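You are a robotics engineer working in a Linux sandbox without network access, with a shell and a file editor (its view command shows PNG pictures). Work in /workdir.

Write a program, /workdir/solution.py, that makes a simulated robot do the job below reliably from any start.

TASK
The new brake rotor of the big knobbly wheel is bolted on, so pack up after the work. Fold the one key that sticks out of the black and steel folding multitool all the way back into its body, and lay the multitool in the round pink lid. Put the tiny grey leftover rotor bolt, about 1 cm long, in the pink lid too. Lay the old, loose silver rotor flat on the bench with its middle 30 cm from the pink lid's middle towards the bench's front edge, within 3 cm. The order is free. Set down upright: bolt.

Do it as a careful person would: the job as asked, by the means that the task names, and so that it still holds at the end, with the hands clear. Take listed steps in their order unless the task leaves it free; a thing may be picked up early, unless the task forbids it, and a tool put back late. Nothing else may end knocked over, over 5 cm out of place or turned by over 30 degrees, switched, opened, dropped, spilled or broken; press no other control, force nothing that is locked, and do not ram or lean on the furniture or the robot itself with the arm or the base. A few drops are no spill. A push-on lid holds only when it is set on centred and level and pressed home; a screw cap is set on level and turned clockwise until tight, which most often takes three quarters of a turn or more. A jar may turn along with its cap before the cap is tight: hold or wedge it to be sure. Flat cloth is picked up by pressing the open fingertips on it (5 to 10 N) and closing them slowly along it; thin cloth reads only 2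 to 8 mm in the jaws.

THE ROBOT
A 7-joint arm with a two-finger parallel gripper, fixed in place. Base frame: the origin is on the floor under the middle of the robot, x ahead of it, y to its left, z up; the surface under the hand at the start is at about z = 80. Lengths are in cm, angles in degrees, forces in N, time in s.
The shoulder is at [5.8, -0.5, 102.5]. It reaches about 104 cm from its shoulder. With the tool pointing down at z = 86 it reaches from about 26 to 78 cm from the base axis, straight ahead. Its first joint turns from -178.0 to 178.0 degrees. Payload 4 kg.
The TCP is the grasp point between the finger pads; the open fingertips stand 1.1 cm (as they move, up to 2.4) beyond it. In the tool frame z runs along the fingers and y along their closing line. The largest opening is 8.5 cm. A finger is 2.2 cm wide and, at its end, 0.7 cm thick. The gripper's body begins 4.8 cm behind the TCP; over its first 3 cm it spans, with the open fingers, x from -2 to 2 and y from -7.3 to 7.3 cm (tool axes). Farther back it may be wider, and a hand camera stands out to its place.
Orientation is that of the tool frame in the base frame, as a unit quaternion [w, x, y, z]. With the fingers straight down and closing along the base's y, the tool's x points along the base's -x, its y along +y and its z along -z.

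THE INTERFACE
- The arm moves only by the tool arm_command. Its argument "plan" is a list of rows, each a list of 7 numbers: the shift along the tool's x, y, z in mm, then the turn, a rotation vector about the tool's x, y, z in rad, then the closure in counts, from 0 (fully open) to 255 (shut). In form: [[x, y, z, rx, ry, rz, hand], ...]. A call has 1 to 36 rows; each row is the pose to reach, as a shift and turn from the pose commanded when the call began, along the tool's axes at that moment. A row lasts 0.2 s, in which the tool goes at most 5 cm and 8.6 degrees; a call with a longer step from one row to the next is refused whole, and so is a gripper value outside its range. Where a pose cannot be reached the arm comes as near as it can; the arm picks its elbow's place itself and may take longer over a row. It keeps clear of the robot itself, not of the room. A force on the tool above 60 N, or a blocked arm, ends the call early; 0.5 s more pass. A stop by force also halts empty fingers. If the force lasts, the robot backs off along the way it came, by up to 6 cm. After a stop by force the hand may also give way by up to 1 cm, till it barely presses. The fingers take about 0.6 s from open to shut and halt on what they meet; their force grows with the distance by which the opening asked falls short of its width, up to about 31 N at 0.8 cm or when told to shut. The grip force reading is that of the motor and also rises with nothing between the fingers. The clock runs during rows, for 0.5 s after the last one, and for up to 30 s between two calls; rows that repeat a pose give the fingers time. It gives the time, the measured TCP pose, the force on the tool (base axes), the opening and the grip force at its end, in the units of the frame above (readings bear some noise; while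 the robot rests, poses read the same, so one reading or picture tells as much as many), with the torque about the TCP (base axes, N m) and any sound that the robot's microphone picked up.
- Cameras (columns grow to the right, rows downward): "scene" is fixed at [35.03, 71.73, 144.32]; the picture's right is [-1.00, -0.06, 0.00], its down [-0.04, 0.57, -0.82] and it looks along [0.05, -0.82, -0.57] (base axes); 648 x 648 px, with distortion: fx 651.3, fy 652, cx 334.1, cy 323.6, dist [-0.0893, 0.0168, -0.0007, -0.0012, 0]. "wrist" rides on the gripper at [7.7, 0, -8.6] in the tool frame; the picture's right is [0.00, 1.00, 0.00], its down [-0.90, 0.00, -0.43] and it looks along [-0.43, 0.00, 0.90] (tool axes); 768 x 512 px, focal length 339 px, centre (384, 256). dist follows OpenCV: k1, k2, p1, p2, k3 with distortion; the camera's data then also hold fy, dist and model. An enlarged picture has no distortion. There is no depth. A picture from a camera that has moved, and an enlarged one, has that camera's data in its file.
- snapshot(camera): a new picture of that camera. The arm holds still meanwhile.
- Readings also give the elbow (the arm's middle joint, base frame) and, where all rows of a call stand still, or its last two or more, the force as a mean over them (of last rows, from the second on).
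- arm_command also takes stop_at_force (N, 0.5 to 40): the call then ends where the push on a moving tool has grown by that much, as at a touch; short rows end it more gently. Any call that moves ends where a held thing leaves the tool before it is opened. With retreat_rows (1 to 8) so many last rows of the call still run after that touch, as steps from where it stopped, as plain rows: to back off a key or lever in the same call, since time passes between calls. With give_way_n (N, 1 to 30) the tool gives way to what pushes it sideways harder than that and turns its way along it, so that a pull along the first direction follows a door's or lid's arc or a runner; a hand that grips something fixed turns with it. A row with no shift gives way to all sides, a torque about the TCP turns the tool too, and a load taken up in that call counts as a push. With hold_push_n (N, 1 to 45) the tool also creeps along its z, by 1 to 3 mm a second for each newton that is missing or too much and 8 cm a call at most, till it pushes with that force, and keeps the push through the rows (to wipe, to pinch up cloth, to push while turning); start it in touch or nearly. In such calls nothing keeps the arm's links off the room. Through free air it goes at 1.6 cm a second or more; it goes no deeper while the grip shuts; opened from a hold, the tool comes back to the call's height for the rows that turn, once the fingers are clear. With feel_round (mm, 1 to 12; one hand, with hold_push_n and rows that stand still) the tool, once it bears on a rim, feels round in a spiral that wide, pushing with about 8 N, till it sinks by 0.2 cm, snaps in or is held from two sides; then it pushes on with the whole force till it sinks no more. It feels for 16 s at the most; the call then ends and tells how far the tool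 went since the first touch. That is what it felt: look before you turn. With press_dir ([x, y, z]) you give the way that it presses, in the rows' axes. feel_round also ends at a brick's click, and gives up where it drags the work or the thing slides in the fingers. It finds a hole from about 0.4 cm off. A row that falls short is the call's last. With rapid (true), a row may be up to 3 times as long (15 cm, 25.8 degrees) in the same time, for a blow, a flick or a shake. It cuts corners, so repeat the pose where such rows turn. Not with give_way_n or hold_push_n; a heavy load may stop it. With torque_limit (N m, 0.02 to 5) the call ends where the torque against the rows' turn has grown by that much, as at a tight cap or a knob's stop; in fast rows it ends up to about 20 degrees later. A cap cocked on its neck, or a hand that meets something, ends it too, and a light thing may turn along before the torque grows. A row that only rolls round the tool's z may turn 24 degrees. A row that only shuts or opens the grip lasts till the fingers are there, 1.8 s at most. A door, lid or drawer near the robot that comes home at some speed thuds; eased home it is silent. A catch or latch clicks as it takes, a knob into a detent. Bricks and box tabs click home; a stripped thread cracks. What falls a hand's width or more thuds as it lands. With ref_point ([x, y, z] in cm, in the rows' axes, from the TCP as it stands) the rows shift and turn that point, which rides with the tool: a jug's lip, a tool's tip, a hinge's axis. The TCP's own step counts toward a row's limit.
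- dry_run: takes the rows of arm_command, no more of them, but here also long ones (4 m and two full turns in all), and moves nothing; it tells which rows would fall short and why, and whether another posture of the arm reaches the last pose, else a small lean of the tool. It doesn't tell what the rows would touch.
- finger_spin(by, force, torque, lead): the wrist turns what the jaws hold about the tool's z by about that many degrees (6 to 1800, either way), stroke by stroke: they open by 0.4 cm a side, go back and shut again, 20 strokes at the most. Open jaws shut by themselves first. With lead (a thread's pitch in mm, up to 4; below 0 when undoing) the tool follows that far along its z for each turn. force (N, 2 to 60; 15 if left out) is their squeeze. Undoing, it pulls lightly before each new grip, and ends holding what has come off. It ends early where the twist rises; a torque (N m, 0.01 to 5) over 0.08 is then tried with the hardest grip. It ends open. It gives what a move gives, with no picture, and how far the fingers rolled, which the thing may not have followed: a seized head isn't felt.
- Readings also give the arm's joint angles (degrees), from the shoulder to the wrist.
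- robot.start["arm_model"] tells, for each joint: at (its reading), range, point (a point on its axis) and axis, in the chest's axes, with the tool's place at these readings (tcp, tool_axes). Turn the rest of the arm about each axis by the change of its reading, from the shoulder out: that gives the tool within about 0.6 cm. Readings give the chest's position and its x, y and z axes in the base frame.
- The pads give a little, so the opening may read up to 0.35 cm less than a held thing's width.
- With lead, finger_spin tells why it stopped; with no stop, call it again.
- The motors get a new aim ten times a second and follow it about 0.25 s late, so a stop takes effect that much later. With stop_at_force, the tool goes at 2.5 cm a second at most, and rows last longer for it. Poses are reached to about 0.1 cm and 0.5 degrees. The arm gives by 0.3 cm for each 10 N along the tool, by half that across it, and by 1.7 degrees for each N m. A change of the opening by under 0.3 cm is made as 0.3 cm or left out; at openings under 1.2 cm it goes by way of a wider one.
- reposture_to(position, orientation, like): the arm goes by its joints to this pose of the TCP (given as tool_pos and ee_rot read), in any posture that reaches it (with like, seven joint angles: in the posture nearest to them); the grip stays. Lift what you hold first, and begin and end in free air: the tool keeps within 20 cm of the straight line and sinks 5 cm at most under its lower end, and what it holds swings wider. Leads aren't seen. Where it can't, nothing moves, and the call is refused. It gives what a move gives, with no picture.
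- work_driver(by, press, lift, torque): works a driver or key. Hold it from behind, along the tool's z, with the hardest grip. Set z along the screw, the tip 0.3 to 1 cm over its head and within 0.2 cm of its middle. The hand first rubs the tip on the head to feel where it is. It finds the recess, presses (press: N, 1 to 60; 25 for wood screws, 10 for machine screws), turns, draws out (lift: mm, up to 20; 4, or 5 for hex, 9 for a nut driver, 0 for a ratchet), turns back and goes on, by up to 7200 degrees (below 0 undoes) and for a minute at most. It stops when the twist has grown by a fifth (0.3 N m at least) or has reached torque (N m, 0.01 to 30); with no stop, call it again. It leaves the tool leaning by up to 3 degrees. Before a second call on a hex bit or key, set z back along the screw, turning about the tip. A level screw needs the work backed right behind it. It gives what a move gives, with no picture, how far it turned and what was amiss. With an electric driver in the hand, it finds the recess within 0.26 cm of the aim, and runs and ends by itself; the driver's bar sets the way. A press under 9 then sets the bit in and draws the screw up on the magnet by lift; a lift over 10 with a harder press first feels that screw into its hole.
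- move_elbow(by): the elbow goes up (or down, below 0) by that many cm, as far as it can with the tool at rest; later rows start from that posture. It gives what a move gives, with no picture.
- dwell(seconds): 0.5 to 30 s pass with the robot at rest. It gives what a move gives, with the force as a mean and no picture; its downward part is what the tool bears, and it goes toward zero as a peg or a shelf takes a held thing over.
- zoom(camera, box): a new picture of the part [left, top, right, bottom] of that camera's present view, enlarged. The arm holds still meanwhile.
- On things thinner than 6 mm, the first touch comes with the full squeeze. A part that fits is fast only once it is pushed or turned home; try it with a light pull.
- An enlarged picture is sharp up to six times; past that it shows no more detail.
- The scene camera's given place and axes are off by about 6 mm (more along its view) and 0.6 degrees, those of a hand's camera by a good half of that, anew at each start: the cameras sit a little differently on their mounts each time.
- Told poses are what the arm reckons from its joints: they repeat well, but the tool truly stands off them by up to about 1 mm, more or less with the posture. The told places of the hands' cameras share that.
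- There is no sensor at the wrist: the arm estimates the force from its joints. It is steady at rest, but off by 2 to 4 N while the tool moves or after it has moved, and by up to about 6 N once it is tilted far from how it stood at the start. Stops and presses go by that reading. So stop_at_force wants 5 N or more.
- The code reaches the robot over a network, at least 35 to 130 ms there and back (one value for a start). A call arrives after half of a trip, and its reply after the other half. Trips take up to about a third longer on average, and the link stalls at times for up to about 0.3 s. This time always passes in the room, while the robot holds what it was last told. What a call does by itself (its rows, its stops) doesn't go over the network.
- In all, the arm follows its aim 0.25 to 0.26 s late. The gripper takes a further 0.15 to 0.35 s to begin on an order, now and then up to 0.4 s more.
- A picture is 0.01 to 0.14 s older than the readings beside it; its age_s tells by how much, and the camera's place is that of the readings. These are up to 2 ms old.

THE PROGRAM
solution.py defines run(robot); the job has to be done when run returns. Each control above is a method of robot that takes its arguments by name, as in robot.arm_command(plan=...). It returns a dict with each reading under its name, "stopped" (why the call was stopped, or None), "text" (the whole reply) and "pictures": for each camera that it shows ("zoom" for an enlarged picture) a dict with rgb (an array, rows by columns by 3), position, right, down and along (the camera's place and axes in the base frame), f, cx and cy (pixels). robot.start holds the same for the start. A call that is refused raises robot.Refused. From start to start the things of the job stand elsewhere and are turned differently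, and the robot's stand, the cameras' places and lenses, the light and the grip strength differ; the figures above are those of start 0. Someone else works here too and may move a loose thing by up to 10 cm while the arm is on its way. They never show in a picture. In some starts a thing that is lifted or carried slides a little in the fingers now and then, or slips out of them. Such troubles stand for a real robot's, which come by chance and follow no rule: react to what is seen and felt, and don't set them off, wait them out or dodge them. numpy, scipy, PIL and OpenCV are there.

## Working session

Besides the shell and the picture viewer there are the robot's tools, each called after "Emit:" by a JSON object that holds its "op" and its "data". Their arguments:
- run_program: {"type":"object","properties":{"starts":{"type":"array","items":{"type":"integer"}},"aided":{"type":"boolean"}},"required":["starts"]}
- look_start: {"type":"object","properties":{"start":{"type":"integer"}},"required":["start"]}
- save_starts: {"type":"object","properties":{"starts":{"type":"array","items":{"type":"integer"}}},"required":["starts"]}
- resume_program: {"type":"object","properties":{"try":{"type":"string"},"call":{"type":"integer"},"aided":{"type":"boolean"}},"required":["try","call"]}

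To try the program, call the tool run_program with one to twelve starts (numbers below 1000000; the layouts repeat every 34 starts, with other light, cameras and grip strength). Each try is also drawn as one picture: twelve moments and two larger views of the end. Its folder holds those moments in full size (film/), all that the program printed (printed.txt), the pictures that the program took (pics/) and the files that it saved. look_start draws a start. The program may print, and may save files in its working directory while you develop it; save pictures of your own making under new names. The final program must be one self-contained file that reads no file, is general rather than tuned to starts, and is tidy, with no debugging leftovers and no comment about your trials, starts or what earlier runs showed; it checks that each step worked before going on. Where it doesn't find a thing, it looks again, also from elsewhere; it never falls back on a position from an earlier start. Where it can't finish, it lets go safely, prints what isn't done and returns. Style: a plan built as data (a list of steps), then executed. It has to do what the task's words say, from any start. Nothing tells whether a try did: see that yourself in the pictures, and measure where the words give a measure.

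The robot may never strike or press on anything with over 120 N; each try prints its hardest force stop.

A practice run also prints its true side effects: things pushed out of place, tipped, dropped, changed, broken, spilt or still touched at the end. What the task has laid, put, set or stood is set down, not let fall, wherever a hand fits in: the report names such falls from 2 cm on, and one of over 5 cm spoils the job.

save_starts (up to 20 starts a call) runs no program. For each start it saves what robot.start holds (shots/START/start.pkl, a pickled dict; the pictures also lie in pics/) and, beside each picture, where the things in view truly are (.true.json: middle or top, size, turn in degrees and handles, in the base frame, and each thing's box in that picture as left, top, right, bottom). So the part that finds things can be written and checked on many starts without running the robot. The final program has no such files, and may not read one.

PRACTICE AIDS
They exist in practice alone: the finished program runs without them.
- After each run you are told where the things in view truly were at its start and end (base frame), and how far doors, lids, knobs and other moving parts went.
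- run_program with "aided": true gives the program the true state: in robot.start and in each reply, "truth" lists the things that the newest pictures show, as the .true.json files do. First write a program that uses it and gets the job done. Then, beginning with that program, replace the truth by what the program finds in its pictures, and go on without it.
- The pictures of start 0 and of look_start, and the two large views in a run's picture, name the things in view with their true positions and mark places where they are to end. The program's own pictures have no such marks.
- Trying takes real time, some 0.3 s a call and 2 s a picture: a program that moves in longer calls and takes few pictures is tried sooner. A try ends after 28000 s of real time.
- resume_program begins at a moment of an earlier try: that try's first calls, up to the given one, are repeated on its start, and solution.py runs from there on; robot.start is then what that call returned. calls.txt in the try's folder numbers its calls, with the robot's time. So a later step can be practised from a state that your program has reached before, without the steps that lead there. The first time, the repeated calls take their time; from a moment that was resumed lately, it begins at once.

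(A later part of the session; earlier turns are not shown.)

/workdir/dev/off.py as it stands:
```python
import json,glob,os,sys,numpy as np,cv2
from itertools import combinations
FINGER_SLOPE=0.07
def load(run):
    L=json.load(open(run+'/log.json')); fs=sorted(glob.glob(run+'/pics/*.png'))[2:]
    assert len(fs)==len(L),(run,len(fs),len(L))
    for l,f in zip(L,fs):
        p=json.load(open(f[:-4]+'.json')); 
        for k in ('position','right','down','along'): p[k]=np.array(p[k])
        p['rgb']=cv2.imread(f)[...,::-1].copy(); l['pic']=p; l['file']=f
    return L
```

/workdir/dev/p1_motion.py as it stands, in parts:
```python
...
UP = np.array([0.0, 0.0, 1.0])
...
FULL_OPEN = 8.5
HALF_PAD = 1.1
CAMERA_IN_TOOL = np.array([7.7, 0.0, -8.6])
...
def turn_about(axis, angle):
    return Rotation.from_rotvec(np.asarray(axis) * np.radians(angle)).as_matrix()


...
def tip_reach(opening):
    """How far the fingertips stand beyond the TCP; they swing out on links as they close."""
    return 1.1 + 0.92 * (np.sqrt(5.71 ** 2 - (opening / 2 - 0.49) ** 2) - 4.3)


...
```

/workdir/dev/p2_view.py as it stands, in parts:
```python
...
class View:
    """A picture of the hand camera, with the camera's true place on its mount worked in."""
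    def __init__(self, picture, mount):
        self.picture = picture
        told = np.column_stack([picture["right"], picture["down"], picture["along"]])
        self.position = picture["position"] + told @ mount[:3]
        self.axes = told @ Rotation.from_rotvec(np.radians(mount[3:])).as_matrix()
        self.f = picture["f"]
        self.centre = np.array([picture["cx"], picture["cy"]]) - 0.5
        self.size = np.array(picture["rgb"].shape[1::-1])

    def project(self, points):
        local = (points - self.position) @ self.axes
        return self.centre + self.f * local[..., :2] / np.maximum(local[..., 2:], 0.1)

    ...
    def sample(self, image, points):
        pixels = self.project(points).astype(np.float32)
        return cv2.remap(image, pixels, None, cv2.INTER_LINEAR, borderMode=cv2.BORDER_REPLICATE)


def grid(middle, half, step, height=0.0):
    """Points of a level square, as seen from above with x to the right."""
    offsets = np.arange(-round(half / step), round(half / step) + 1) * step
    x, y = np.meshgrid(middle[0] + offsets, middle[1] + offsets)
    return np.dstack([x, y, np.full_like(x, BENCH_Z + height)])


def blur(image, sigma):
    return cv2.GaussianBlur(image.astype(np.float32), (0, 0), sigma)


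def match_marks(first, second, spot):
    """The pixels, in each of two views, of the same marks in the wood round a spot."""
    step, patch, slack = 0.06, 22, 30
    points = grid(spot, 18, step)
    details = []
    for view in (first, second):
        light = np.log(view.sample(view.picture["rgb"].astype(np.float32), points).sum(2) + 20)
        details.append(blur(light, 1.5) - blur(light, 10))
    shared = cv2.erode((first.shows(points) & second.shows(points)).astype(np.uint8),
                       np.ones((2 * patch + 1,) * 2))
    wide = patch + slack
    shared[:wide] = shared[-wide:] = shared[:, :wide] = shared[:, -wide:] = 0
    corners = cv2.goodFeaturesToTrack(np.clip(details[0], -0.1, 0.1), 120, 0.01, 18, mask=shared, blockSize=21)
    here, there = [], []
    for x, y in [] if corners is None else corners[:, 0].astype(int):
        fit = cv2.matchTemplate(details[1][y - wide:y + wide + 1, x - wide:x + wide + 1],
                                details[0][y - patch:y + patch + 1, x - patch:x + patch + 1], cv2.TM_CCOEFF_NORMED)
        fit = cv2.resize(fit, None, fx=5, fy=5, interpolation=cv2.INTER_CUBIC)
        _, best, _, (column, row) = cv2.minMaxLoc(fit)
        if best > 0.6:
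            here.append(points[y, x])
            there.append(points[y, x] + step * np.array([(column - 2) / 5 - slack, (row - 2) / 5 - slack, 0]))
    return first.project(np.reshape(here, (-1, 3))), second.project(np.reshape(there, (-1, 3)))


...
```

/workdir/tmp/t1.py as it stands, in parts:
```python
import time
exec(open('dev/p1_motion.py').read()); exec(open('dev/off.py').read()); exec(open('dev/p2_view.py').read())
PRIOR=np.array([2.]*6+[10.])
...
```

View /workdir/tmp/m.png

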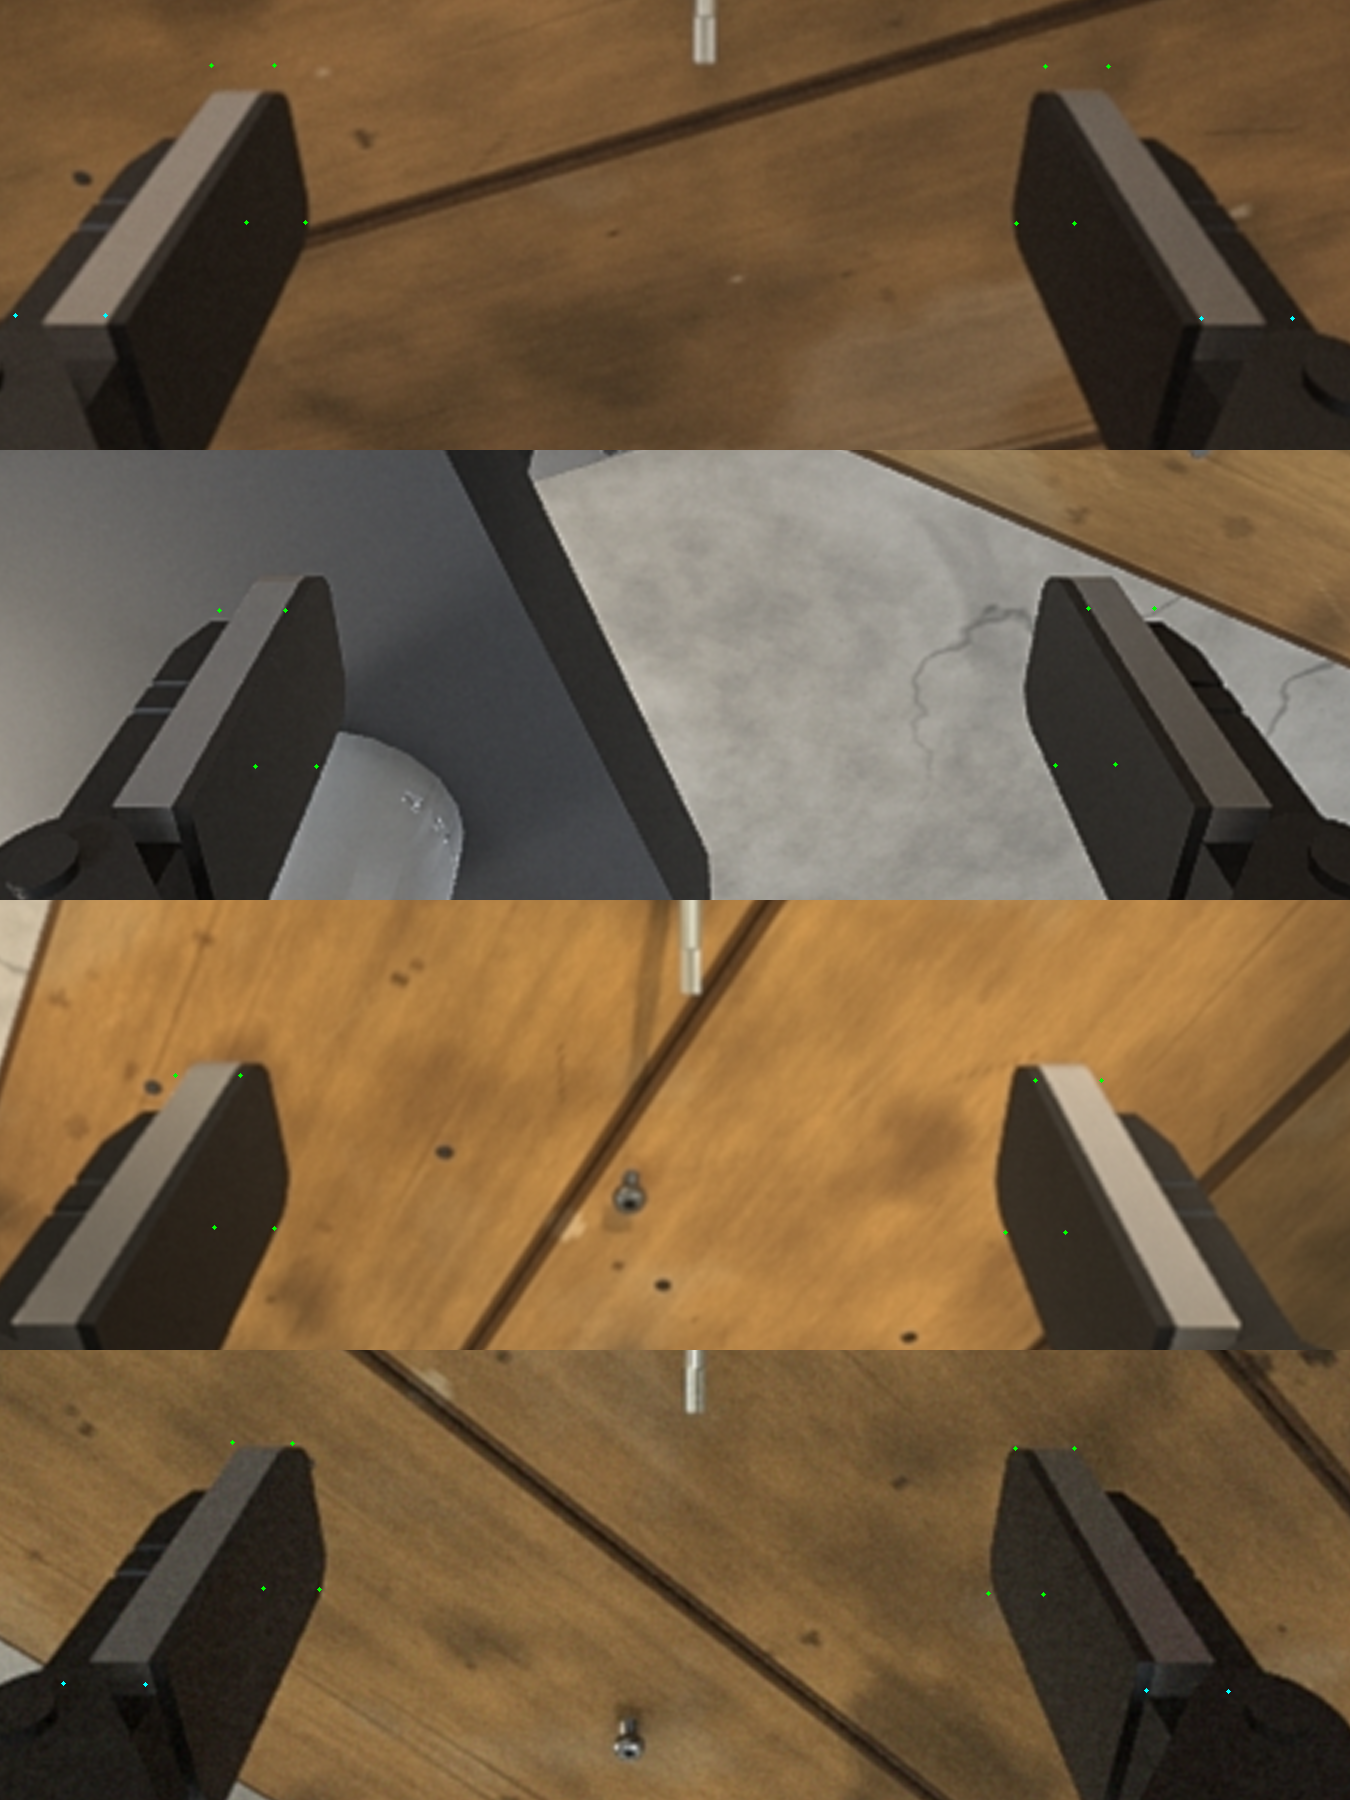

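```bash
cd /workdir; cp dev/p2_view.py dev/texcal.py; python3 - <<'E'
s=open('dev/p2_view.py').read()
a=s.index("def match_marks")
s=s[:a]+'''def rounded(corners, radius):
    """Points round a flat shape that reaches a radius beyond these corners."""
    angles = np.radians(np.arange(0, 360, 15))
    ring = radius * np.column_stack([np.cos(angles), np.sin(angles)])
    return (np.reshape(corners, (-1, 1, 2)) + ring).reshape(-1, 2)


def prism(section, axis, low, high):
    """The corners of a solid with this section, from low to high along an axis."""
    return np.vstack([np.insert(section, axis, end, axis=1) for end in (low, high)])


def outline_step(image, pixels, reach):
    """By how much the image is higher just inside than just outside the hull of these pixels."""
    hull = cv2.convexHull(pixels.astype(np.float32))[:, 0]
    sides = np.roll(hull, -1, 0) - hull
    ends = np.cumsum(np.linalg.norm(sides, axis=1))
    along = (np.arange(160) + 0.5) / 160 * ends[-1]
    index = np.searchsorted(ends, along)
    forward = sides[index] / np.linalg.norm(sides[index], axis=1, keepdims=True)
    points = hull[index] + sides[index] - forward * (ends[index] - along)[:, None]
    outward = reach * forward[:, ::-1] * [1, -1]
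    inner, outer = (map_coordinates(image, (points + sign * outward).T[::-1], order=1, mode="nearest")
                    for sign in (-1, 1))
    return float(np.mean(inner - outer))


def fit_outline(image, parts, guess, steps, scales):
    """The pose at which the outlines of parts(pose) follow the image best, and how well they do."""
    for scale in scales:
        soft = blur(image, scale)
        simplex = guess + np.vstack([np.zeros(len(guess)), np.diag(steps)]) * scale / scales[0]
        best = minimize(lambda pose: -np.mean([outline_step(soft, part, 1.5 * scale) for part in parts(pose)]),
                        guess, method="Nelder-Mead", options={"initial_simplex": simplex, "xatol": 0.01})
        guess = best.x
    return guess, -best.fun


def fit_mount(pictures):
    """The camera's shift and roll on its mount, from where the open fingers show in its pictures."""
    warmth = np.mean([picture["rgb"] @ np.array([1.0, 0.0, -1.0]) for picture in pictures], axis=0)
    in_tool = dict(pictures[0], position=CAMERA_IN_TOOL, **CAMERA_AXES)
    section = rounded([(x, z) for x in (-HALF_PAD+RHO, HALF_PAD-RHO) for z in (-2.6+RHO, 1.1-RHO)], RHO)
    pads = [prism(section, 1, side * FULL_OPEN / 2, side * (FULL_OPEN / 2 + THICK)) for side in (-1, 1)]

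    def parts(mount):
        return [View(in_tool, mount).project(pad) for pad in pads]

    return fit_outline(-warmth / np.median(warmth[:280]), parts, np.zeros(4), [0.4] * 4, (16, 8, 4, 2, 1))
'''
s=s.replace("Rotation.from_rotvec(np.radians(mount[3:])).as_matrix()","turn_about(UP, mount[3])")
open('dev/p2_view.py','w').write(s)
E
cat >> dev/off.py <<'E'
from scipy.ndimage import map_coordinates
from scipy.optimize import minimize
CAMERA_AXES=dict(right=[0,1,0],down=[-0.9018,0,-0.4321],along=[-0.4321,0,0.9018])
np.set_printoptions(precision=3,suppress=True,linewidth=170)
E
cat > tmp/t2.py <<'E'
import time
exec(open('dev/p1_motion.py').read()); exec(open('dev/off.py').read()); exec(open('dev/p2_view.py').read())
out=[]
for run in sorted(glob.glob('runs/012*')):
    L=load(run); P=[l['pic'] for l in L if l['tag'] in('survey','first')]
    for RHO,THICK in ((0.2,.7),(0.4,.7),(0.5,.7),(0.3,.6),(.3,.8),(0.3,.7)):
        t=time.time(); mount,q=fit_mount(P); print(run,RHO,THICK,mount,round(q,4),round(time.time()-t,2))
    p=dict(P[0],position=CAMERA_IN_TOOL,**CAMERA_AXES); v=View(p,mount); S=3
    im=cv2.resize(np.mean([p['rgb'] for p in P],0).astype(np.uint8)[...,::-1],None,fx=S,fy=S,interpolation=cv2.INTER_CUBIC)
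    section = rounded([(x, z) for x in (-HALF_PAD+RHO, HALF_PAD-RHO) for z in (-2.6+RHO, 1.1-RHO)], RHO)
    for s in(-1,1):
        u=(v.project(prism(section,1,s*4.25,s*4.95))+.5)*S-.5
        cv2.polylines(im,[cv2.convexHull(np.round(u).astype(np.int32))],True,(0,255,0),1)
    out.append(im[270*S:450*S,160*S:610*S])
    for l in L:
        if l['tag'] in('boltzoom','boltfar'):
            v=View(l['pic'],mount); b=np.array(l['truth']['spare bolt']['centre']); 
            G=grid(b,0.8,0.01,1.1); lum=np.log(v.sample(l['pic']['rgb'].astype(np.float32),G).sum(2)+20)
            d=blur(lum,10)-blur(lum,20); i=np.unravel_index(d.argmin(),d.shape); e=G[i]-b; e[2]=0; print('   ',l['tag'],e[:2],'lat',round(e@v.axes[:,0],3))
cv2.imwrite('tmp/m.png',np.vstack(out[:3]))
E
python3 tmp/t2.py
```

```text
runs/012_start11 0.2 0.7 [0.174 0.427 0.175 0.555] 0.1669 0.4
runs/012_start11 0.4 0.7 [ 0.128  0.43   0.128 -0.014] 0.187 0.46
runs/012_start11 0.5 0.7 [0.13  0.46  0.098 0.032] 0.1924 0.38
runs/012_start11 0.3 0.6 [0.178 0.709 0.231 1.827] 0.1532 0.24
runs/012_start11 0.3 0.8 [0.161 0.406 0.198 0.381] 0.1865 0.21
runs/012_start11 0.3 0.7 [0.147 0.409 0.176 0.229] 0.1786 0.16
    boltfar [0.06 0.07] lat 0.083
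    boltzoom [-0.1  -0.08] lat -0.086
runs/012_start22 0.2 0.7 [-0.152 -0.081 -0.298  0.079] 0.2681 0.39
runs/012_start22 0.4 0.7 [-0.162 -0.043 -0.337  0.008] 0.2759 0.25
runs/012_start22 0.5 0.7 [-0.163 -0.014 -0.367 -0.005] 0.2825 0.18
runs/012_start22 0.3 0.6 [-0.149 -0.059 -0.284  0.177] 0.2756 0.2
runs/012_start22 0.3 0.8 [-0.152 -0.072 -0.284  0.098] 0.2652 0.24
runs/012_start22 0.3 0.7 [-0.156 -0.077 -0.29   0.052] 0.2726 0.23
    boltfar [-0.03 -0.1 ] lat -0.067
    boltzoom [0.11 0.07] lat 0.054
runs/012_start33 0.2 0.7 [ 0.405 -0.073  0.243  1.466] 0.162 0.21
runs/012_start33 0.4 0.7 [ 0.366 -0.083  0.247  1.077] 0.1591 0.16
runs/012_start33 0.5 0.7 [ 0.378 -0.087  0.245  1.205] 0.1594 0.16
runs/012_start33 0.3 0.6 [ 0.418 -0.007  0.307  1.941] 0.1523 0.19
runs/012_start33 0.3 0.8 [ 0.346 -0.148  0.221  0.374] 0.1668 0.29
runs/012_start33 0.3 0.7 [ 0.358 -0.083  0.247  0.944] 0.1576 0.28
    boltfar [ 0.24 -0.2 ] lat 0.147
    boltzoom [0.28 0.16] lat 0.121
runs/012_start8 0.2 0.7 [ 0.179  0.227 -0.55  -0.016] 0.166 0.31
runs/012_start8 0.4 0.7 [ 0.167  0.266 -0.594 -0.179] 0.17 0.39
runs/012_start8 0.5 0.7 [ 0.168  0.285 -0.625 -0.19 ] 0.1743 0.32
runs/012_start8 0.3 0.6 [ 0.171  0.225 -0.559 -0.093] 0.1772 0.31
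runs/012_start8 0.3 0.8 [ 0.168  0.23  -0.532 -0.109] 0.1758 0.39
runs/012_start8 0.3 0.7 [ 0.175  0.234 -0.539 -0.062] 0.1692 0.32
    boltzoom [-0.01 -0.04] lat -0.026
```

View /workdir/tmp/m.png

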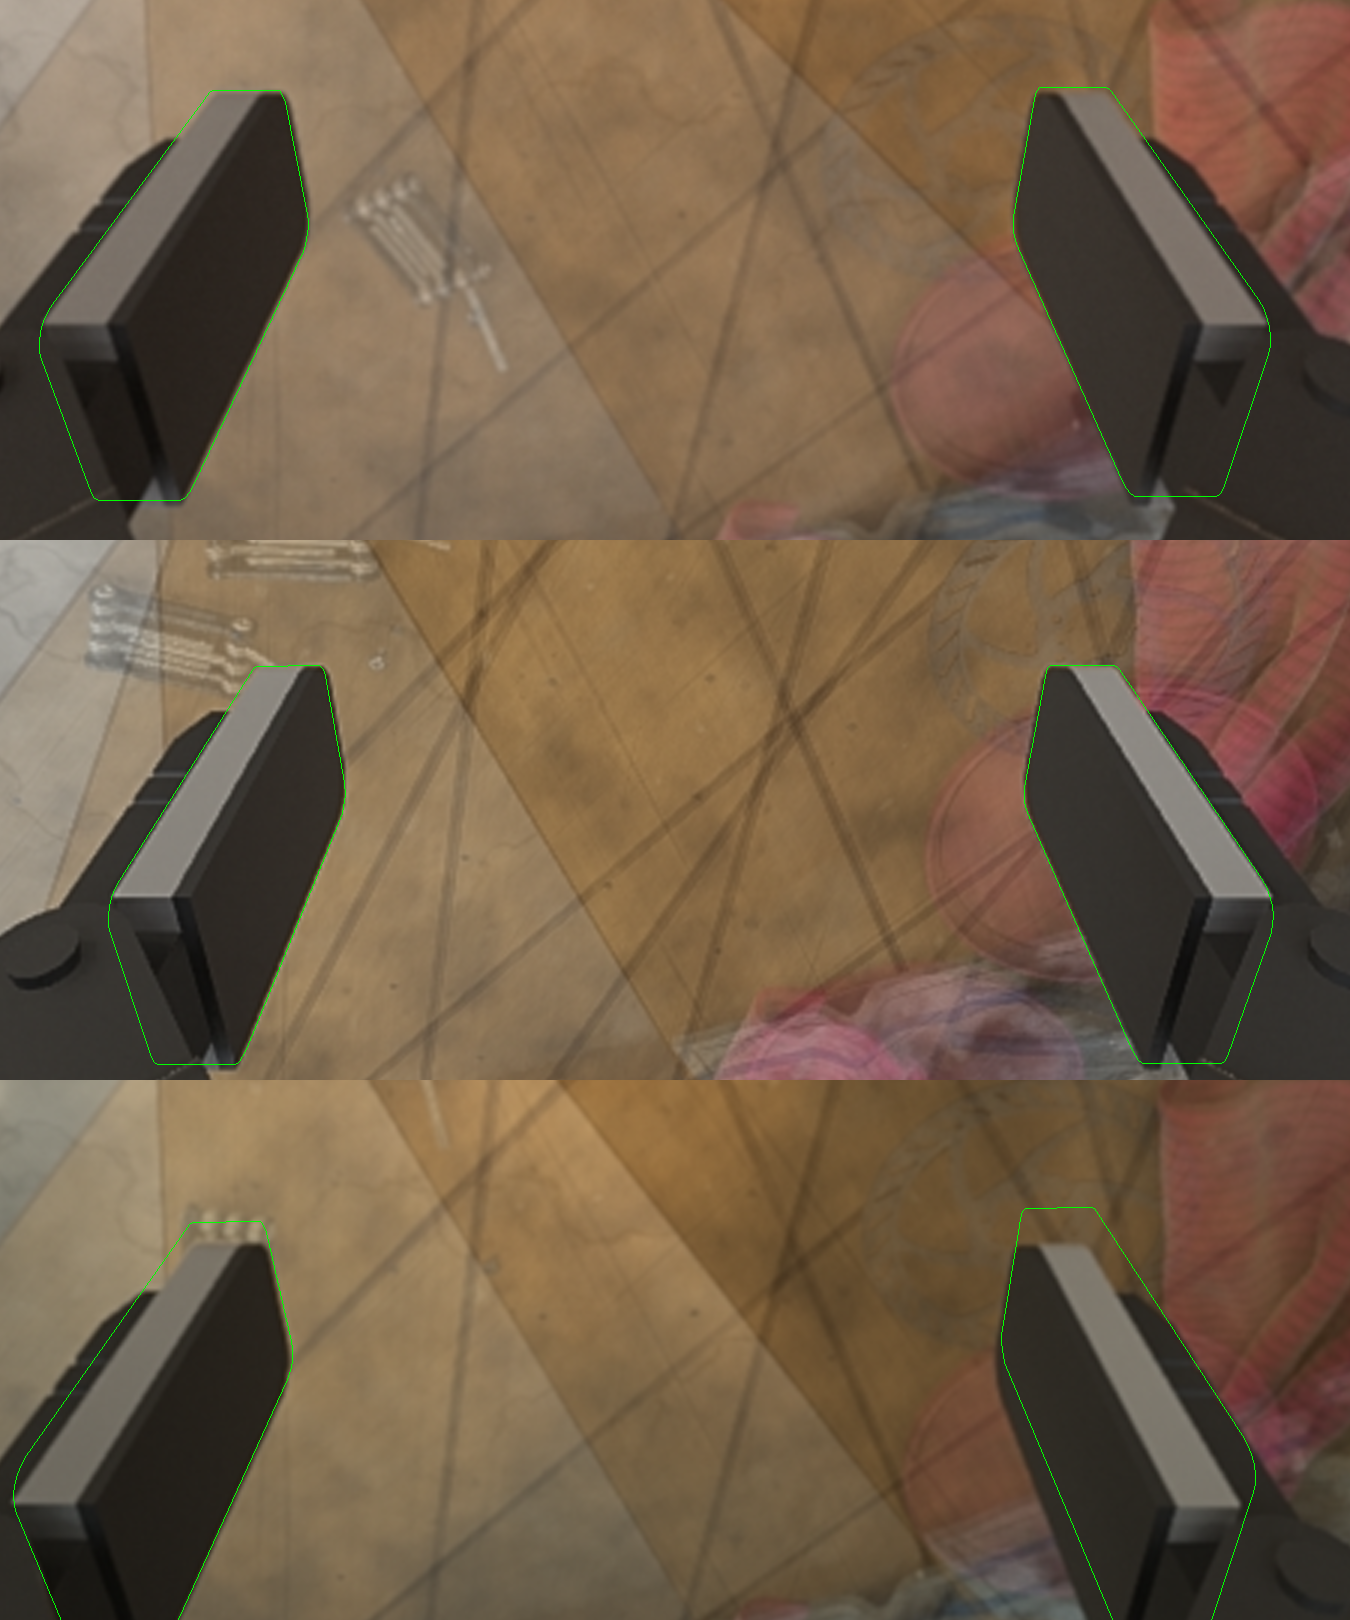

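```bash
cd /workdir; python3 - <<'E'
s=open('dev/p2_view.py').read()
a=s.index("def fit_outline")
s=s[:a]+'''def fit_outline(image, parts, guesses, steps, scales):
    """The pose at which the outlines of parts(pose) follow the image best, and how well they do."""
    for scale in scales:
        soft = blur(image, scale)

        def cost(pose):
            return -np.mean([outline_step(soft, part, 1.5 * scale) for part in parts(pose)])

        first = min(np.array(guesses, float), key=cost)
        simplex = first + np.vstack([np.zeros(len(steps)), np.diag(steps)]) * scale / scales[0]
        best = minimize(cost, first, method="Nelder-Mead", options={"initial_simplex": simplex, "xatol": 0.01})
        guesses = [best.x]
    return best.x, -best.fun


def fit_mount(pictures):
    """The camera's shift and roll on its mount, from where the open fingers hide the wood."""
    warmths = [blur(picture["rgb"] @ np.array([1.0, 0.0, -1.0]), 0.7) for picture in pictures]
    wood = np.max([np.clip(warmth / np.percentile(warmth, 80), 0, 0.8) for warmth in warmths], axis=0)
    in_tool = dict(pictures[0], position=CAMERA_IN_TOOL, **CAMERA_AXES)
    section = rounded([(x, z) for x in (-HW+RHO, HW-RHO) for z in (-2.6+RHO, 1.1-RHO)], RHO)
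    pads = [prism(section, 1, side * FULL_OPEN / 2, side * (FULL_OPEN / 2 + THICK)) for side in (-1, 1)]

    def parts(mount):
        view = View(in_tool, mount)
        return [view.project(pad) for pad in pads]

    shifts = np.arange(-1.0, 1.1, 0.25)
    return fit_outline(-wood, parts, list(product(shifts, shifts, shifts[::2], [0])), [0.2] * 4, (4, 2, 1))
'''
open('dev/p2_view.py','w').write(s)
s=open('tmp/t2.py').read()
s=s.replace("for RHO,THICK in ((0.2,.7),(0.4,.7),(0.5,.7),(0.3,.6),(.3,.8),(0.3,.7)):","for RHO,THICK,HW in ((0.3,.7,1.1),(0.7,.7,1.1),(0.5,.62,1.1),(0.5,.7,1.05),(.5,.7,1.15),(0.5,.7,1.1)):").replace("print(run,RHO,THICK,","print(run,RHO,THICK,HW,")
open('tmp/t2.py','w').write(s)
E
echo "from itertools import product" >> dev/off.py; python3 tmp/t2.py
```

```text
runs/012_start11 0.3 0.7 1.1 [ 0.132  0.412  0.275 -0.038] 0.1797 0.35
runs/012_start11 0.7 0.7 1.1 [0.131 0.511 0.142 0.021] 0.1868 0.35
runs/012_start11 0.5 0.62 1.1 [ 0.127  0.446  0.157 -0.1  ] 0.1857 0.32
runs/012_start11 0.5 0.7 1.05 [ 0.126  0.449  0.112 -0.102] 0.179 0.35
runs/012_start11 0.5 0.7 1.15 [0.169 0.444 0.348 0.289] 0.1848 0.31
runs/012_start11 0.5 0.7 1.1 [0.144 0.46  0.206 0.127] 0.183 0.34
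    boltfar [0.07 0.02] lat 0.072
    boltzoom [-0.03 -0.1 ] lat -0.102
runs/012_start22 0.3 0.7 1.1 [-0.154 -0.069 -0.218  0.014] 0.2054 0.34
runs/012_start22 0.7 0.7 1.1 [-0.155  0.036 -0.356  0.014] 0.2061 0.36
runs/012_start22 0.5 0.62 1.1 [-0.162 -0.008 -0.311 -0.049] 0.2174 0.33
runs/012_start22 0.5 0.7 1.05 [-0.02   0.075  0.09  -0.043] 0.159 0.32
runs/012_start22 0.5 0.7 1.15 [-0.136 -0.013 -0.202  0.221] 0.197 0.35
runs/012_start22 0.5 0.7 1.1 [-0.154 -0.003 -0.294  0.019] 0.2065 0.35
    boltfar [-0.01 -0.18] lat -0.08
    boltzoom [0.2  0.08] lat 0.052
runs/012_start33 0.3 0.7 1.1 [ 0.432 -0.09   0.321  1.517] 0.1563 0.39
runs/012_start33 0.7 0.7 1.1 [ 0.398 -0.11   0.322  1.211] 0.1533 0.35
runs/012_start33 0.5 0.62 1.1 [ 0.429 -0.028  0.346  1.835] 0.1443 0.37
runs/012_start33 0.5 0.7 1.05 [ 0.425 -0.103  0.336  1.718] 0.1513 0.39
runs/012_start33 0.5 0.7 1.15 [ 0.397 -0.102  0.321  0.856] 0.1708 0.35
runs/012_start33 0.5 0.7 1.1 [ 0.323 -0.226  0.538  0.641] 0.1455 0.35
    boltfar [ 0.15 -0.17] lat 0.074
    boltzoom [0.19 0.09] lat 0.063
runs/012_start8 0.3 0.7 1.1 [ 0.203  0.264 -0.461  0.232] 0.1846 0.34
runs/012_start8 0.7 0.7 1.1 [ 0.186  0.348 -0.594  0.038] 0.1884 0.3
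runs/012_start8 0.5 0.62 1.1 [ 0.177  0.291 -0.572 -0.052] 0.1926 0.38
runs/012_start8 0.5 0.7 1.05 [ 0.173  0.292 -0.618 -0.094] 0.1874 0.37
runs/012_start8 0.5 0.7 1.15 [ 0.206  0.276 -0.368  0.188] 0.1844 0.33
runs/012_start8 0.5 0.7 1.1 [ 0.189  0.303 -0.528  0.091] 0.1898 0.32
    boltzoom [ 0.05 -0.11] lat 0.001
```

View /workdir/tmp/m.png

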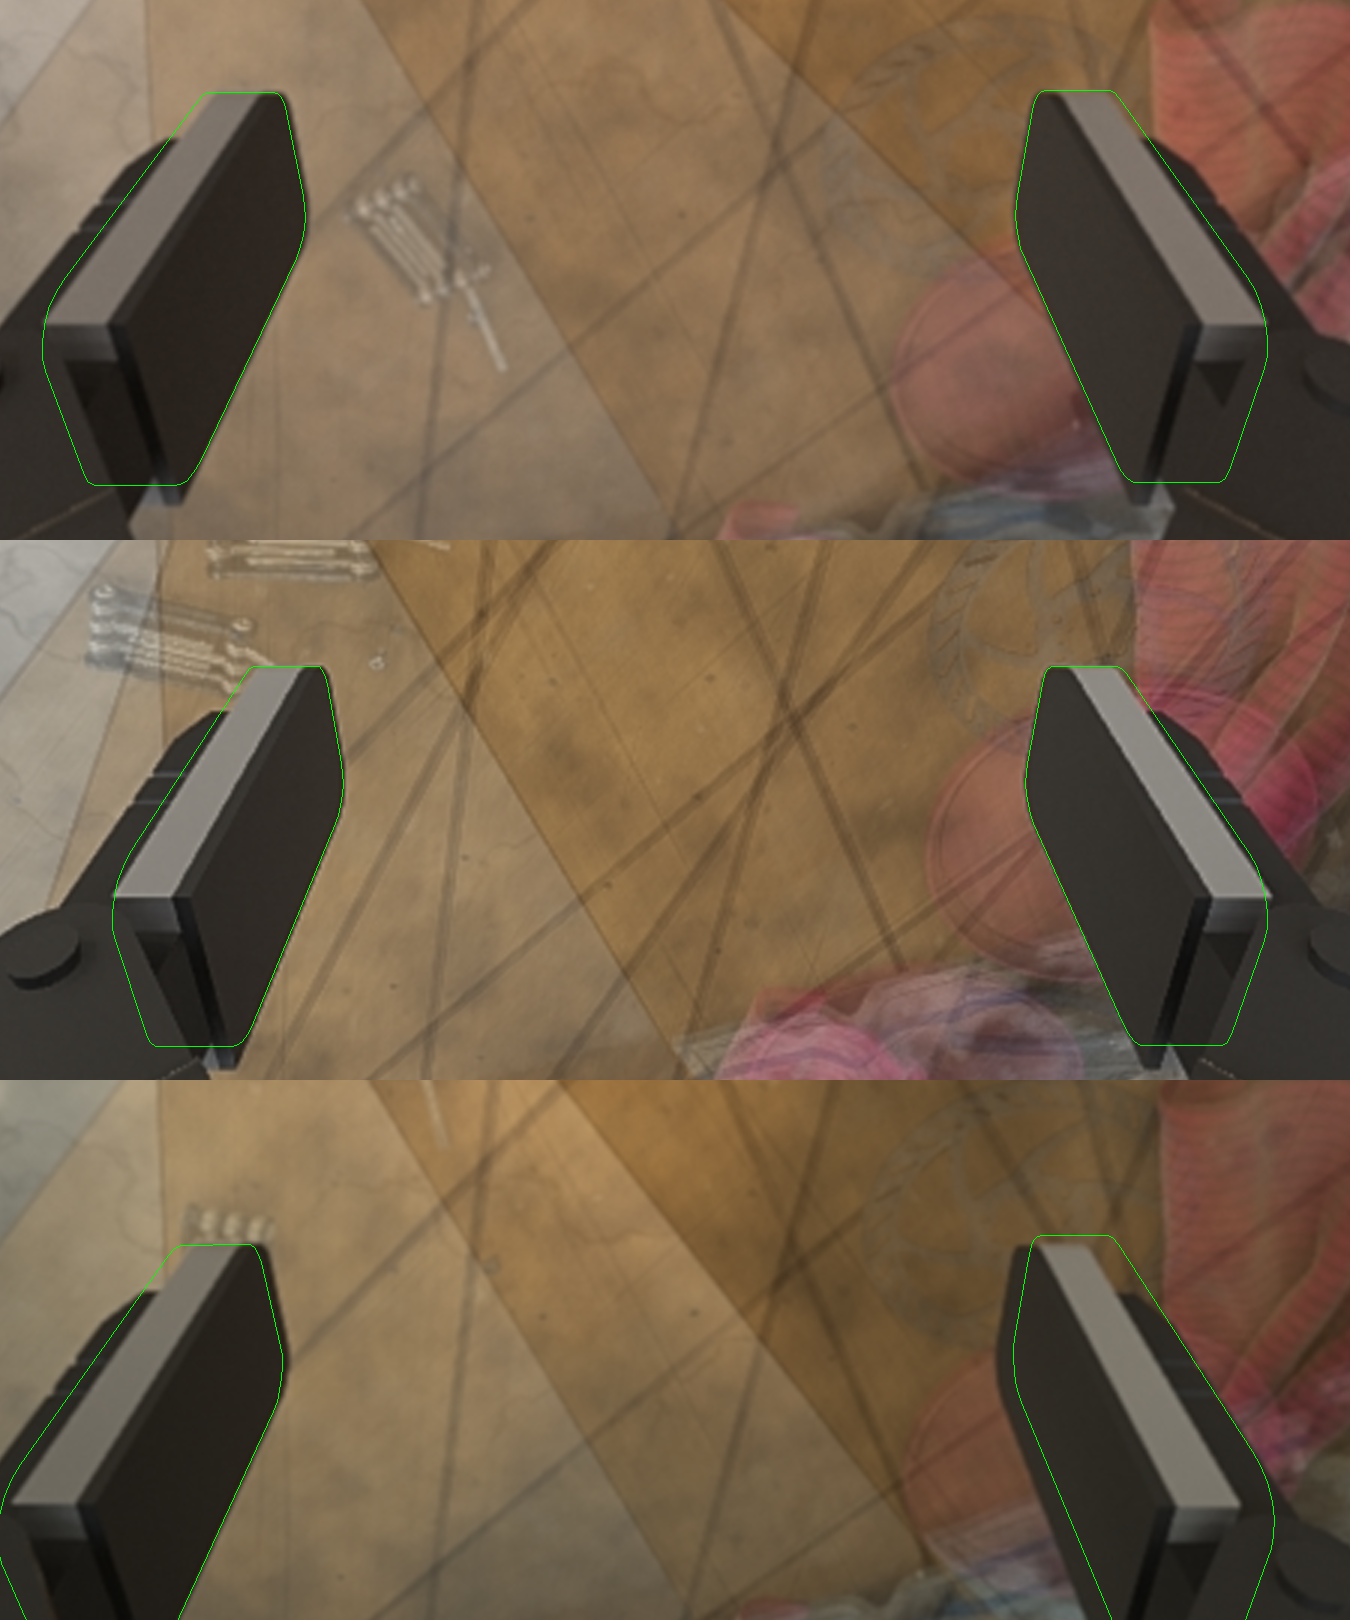

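```bash
cd /workdir; python3 - <<'E'
s=open('dev/p2_view.py').read()
a=s.index("def fit_mount")
s=s[:a]+'''def woodiness(rgb):
    """Near 1 where a picture shows lit wood, near 0 where it shows something grey or dark."""
    red, _, blue = np.moveaxis(blur(rgb, 0.7) + 5, 2, 0)
    return np.min([sign / np.percentile(sign, 80) for sign in (red - blue, np.log(red / blue))], axis=0)


def fit_mount(pictures):
    """The camera's shift and roll on its mount, from where the open fingers hide the wood."""
    wood = np.max([woodiness(picture["rgb"]) for picture in pictures], axis=0)
    fine = 4
    _, blobs = cv2.connectedComponents((cv2.resize(wood, None, fx=fine, fy=fine) < 0.55).astype(np.uint8))
    hand = (np.argwhere(blobs == blobs[-1, blobs.shape[1] // 2])[:, ::-1] + 0.5) / fine - 0.5
    hand = hand[hand[:, 1] < 420]
    in_tool = dict(pictures[0], position=CAMERA_IN_TOOL, **CAMERA_AXES)
    face = rounded([(x, tip_reach(FULL_OPEN) - RHO) for x in (RHO - HALF_PAD, HALF_PAD - RHO)], RHO)
    pads = prism(face, 1, -FULL_OPEN / 2, FULL_OPEN / 2)

    def tops_and_inner_edges(pixels):
        left, right = pixels[pixels[:, 0] < in_tool["cx"]], pixels[pixels[:, 0] > in_tool["cx"]]
        return np.array([left[:, 1].min(), right[:, 1].min(), left[:, 0].max(), right[:, 0].min()])

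    seen = tops_and_inner_edges(hand)
    return least_squares(lambda mount: tops_and_inner_edges(View(in_tool, mount).project(pads)) - seen, np.zeros(4)).x, seen
'''
open('dev/p2_view.py','w').write(s)
s=open('tmp/t2.py').read()
s=s.replace("for RHO,THICK,HW in ((0.3,.7,1.1),(0.7,.7,1.1),(0.5,.62,1.1),(0.5,.7,1.05),(.5,.7,1.15),(0.5,.7,1.1)):","for RHO,THICK,HW in ((0.3,.7,1.1),(0.5,.7,1.1),(0.4,.7,1.1)):").replace("round(q,4)","q").replace("s*4.95","s*4.87")
open('tmp/t2.py','w').write(s)
E
python3 tmp/t2.py
```

```text
Traceback (most recent call last):
  File "/workdir/tmp/t2.py", line 7, in <module>
    t=time.time(); mount,q=fit_mount(P); print(run,RHO,THICK,HW,mount,q,round(time.time()-t,2))
                           ~~~~~~~~~^^^
  File "<string>", line 112, in fit_mount
  File "<string>", line 110, in tops_and_inner_edges
ValueError: zero-size array to reduction operation minimum which has no identity
```

View /workdir/tmp/m.png

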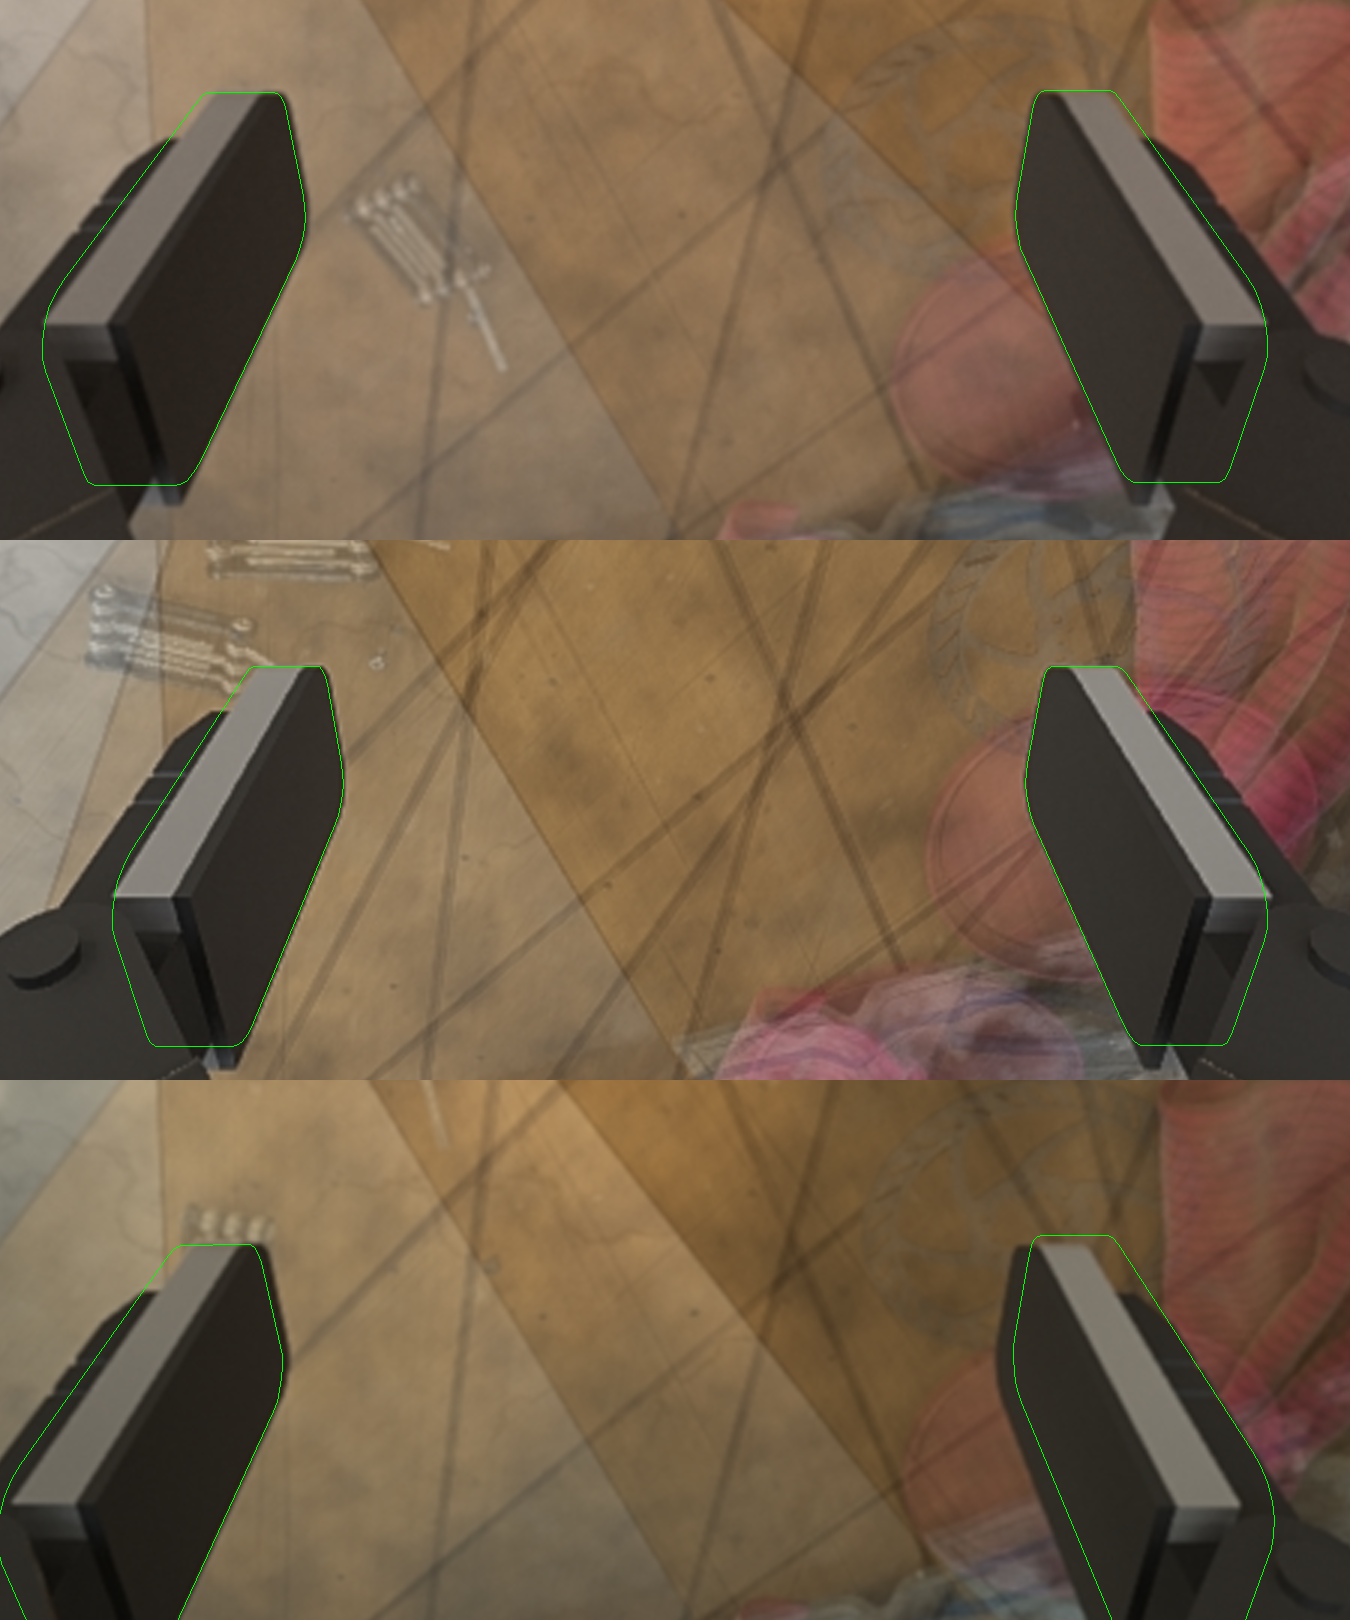

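```bash
cd /workdir; python3 - <<'E'
s=open('dev/p2_view.py').read()
a=s.index("    fine = 4"); b=s.index("    in_tool =")
s=s[:a]+'''    fine, corner = 4, np.array([190, 250])
    window = cv2.resize(wood[corner[1]:420, corner[0]:-corner[0]], None, fx=fine, fy=fine)
    _, blobs, stats, _ = cv2.connectedComponentsWithStats((window < 0.55).astype(np.uint8))
    fingers = 1 + np.argsort(stats[1:, cv2.CC_STAT_AREA])[-2:]
    hand = corner + (np.argwhere(np.isin(blobs, fingers))[:, ::-1] + 0.5) / fine - 0.5
'''+s[b:]
open('dev/p2_view.py','w').write(s)
s=open('tmp/t2.py').read()
s=s.replace("out[:3]","out").replace("450*S","400*S")
open('tmp/t2.py','w').write(s)
E
python3 tmp/t2.py && python3 -c "
import cv2;i=cv2.imread('/workdir/tmp/m.png');cv2.imwrite('/workdir/tmp/m.png',cv2.resize(i,None,fx=.75,fy=.75,interpolation=cv2.INTER_AREA))"
```

```text
runs/012_start11 0.3 0.7 1.1 [ 0.12   0.376  0.235 -0.112] [300.125 300.625 261.875 498.125] 0.11
runs/012_start11 0.5 0.7 1.1 [ 0.12   0.445  0.168 -0.112] [300.125 300.625 261.875 498.125] 0.1
runs/012_start11 0.4 0.7 1.1 [ 0.12   0.41   0.202 -0.112] [300.125 300.625 261.875 498.125] 0.1
    boltfar [0.02 0.06] lat 0.042
    boltzoom [-0.09 -0.14] lat -0.145
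runs/012_start22 0.3 0.7 1.1 [-0.142 -0.068 -0.248  0.116] [311.625 311.125 273.875 501.125] 0.09
runs/012_start22 0.5 0.7 1.1 [-0.142  0.001 -0.316  0.116] [311.625 311.125 273.875 501.125] 0.09
runs/012_start22 0.4 0.7 1.1 [-0.142 -0.034 -0.282  0.116] [311.625 311.125 273.875 501.125] 0.09
    boltfar [ 0.   -0.13] lat -0.051
    boltzoom [0.16 0.1 ] lat 0.078
runs/012_start33 0.3 0.7 1.1 [ 0.373 -0.423  0.235  0.056] [324.625 324.375 255.125 491.375] 0.09
runs/012_start33 0.5 0.7 1.1 [ 0.373 -0.353  0.168  0.056] [324.625 324.375 255.125 491.375] 0.08
runs/012_start33 0.4 0.7 1.1 [ 0.373 -0.388  0.202  0.056] [324.625 324.375 255.125 491.375] 0.08
    boltfar [0.   0.01] lat 0.004
    boltzoom [-0.09  0.05] lat 0.062
runs/012_start8 0.3 0.7 1.1 [ 0.174  0.211 -0.578 -0.06 ] [301.875 302.125 268.125 489.625] 0.1
runs/012_start8 0.5 0.7 1.1 [ 0.174  0.28  -0.645 -0.06 ] [301.875 302.125 268.125 489.625] 0.09
runs/012_start8 0.4 0.7 1.1 [ 0.174  0.245 -0.611 -0.06 ] [301.875 302.125 268.125 489.625] 0.09
    boltzoom [-0.01 -0.03] lat -0.021
```

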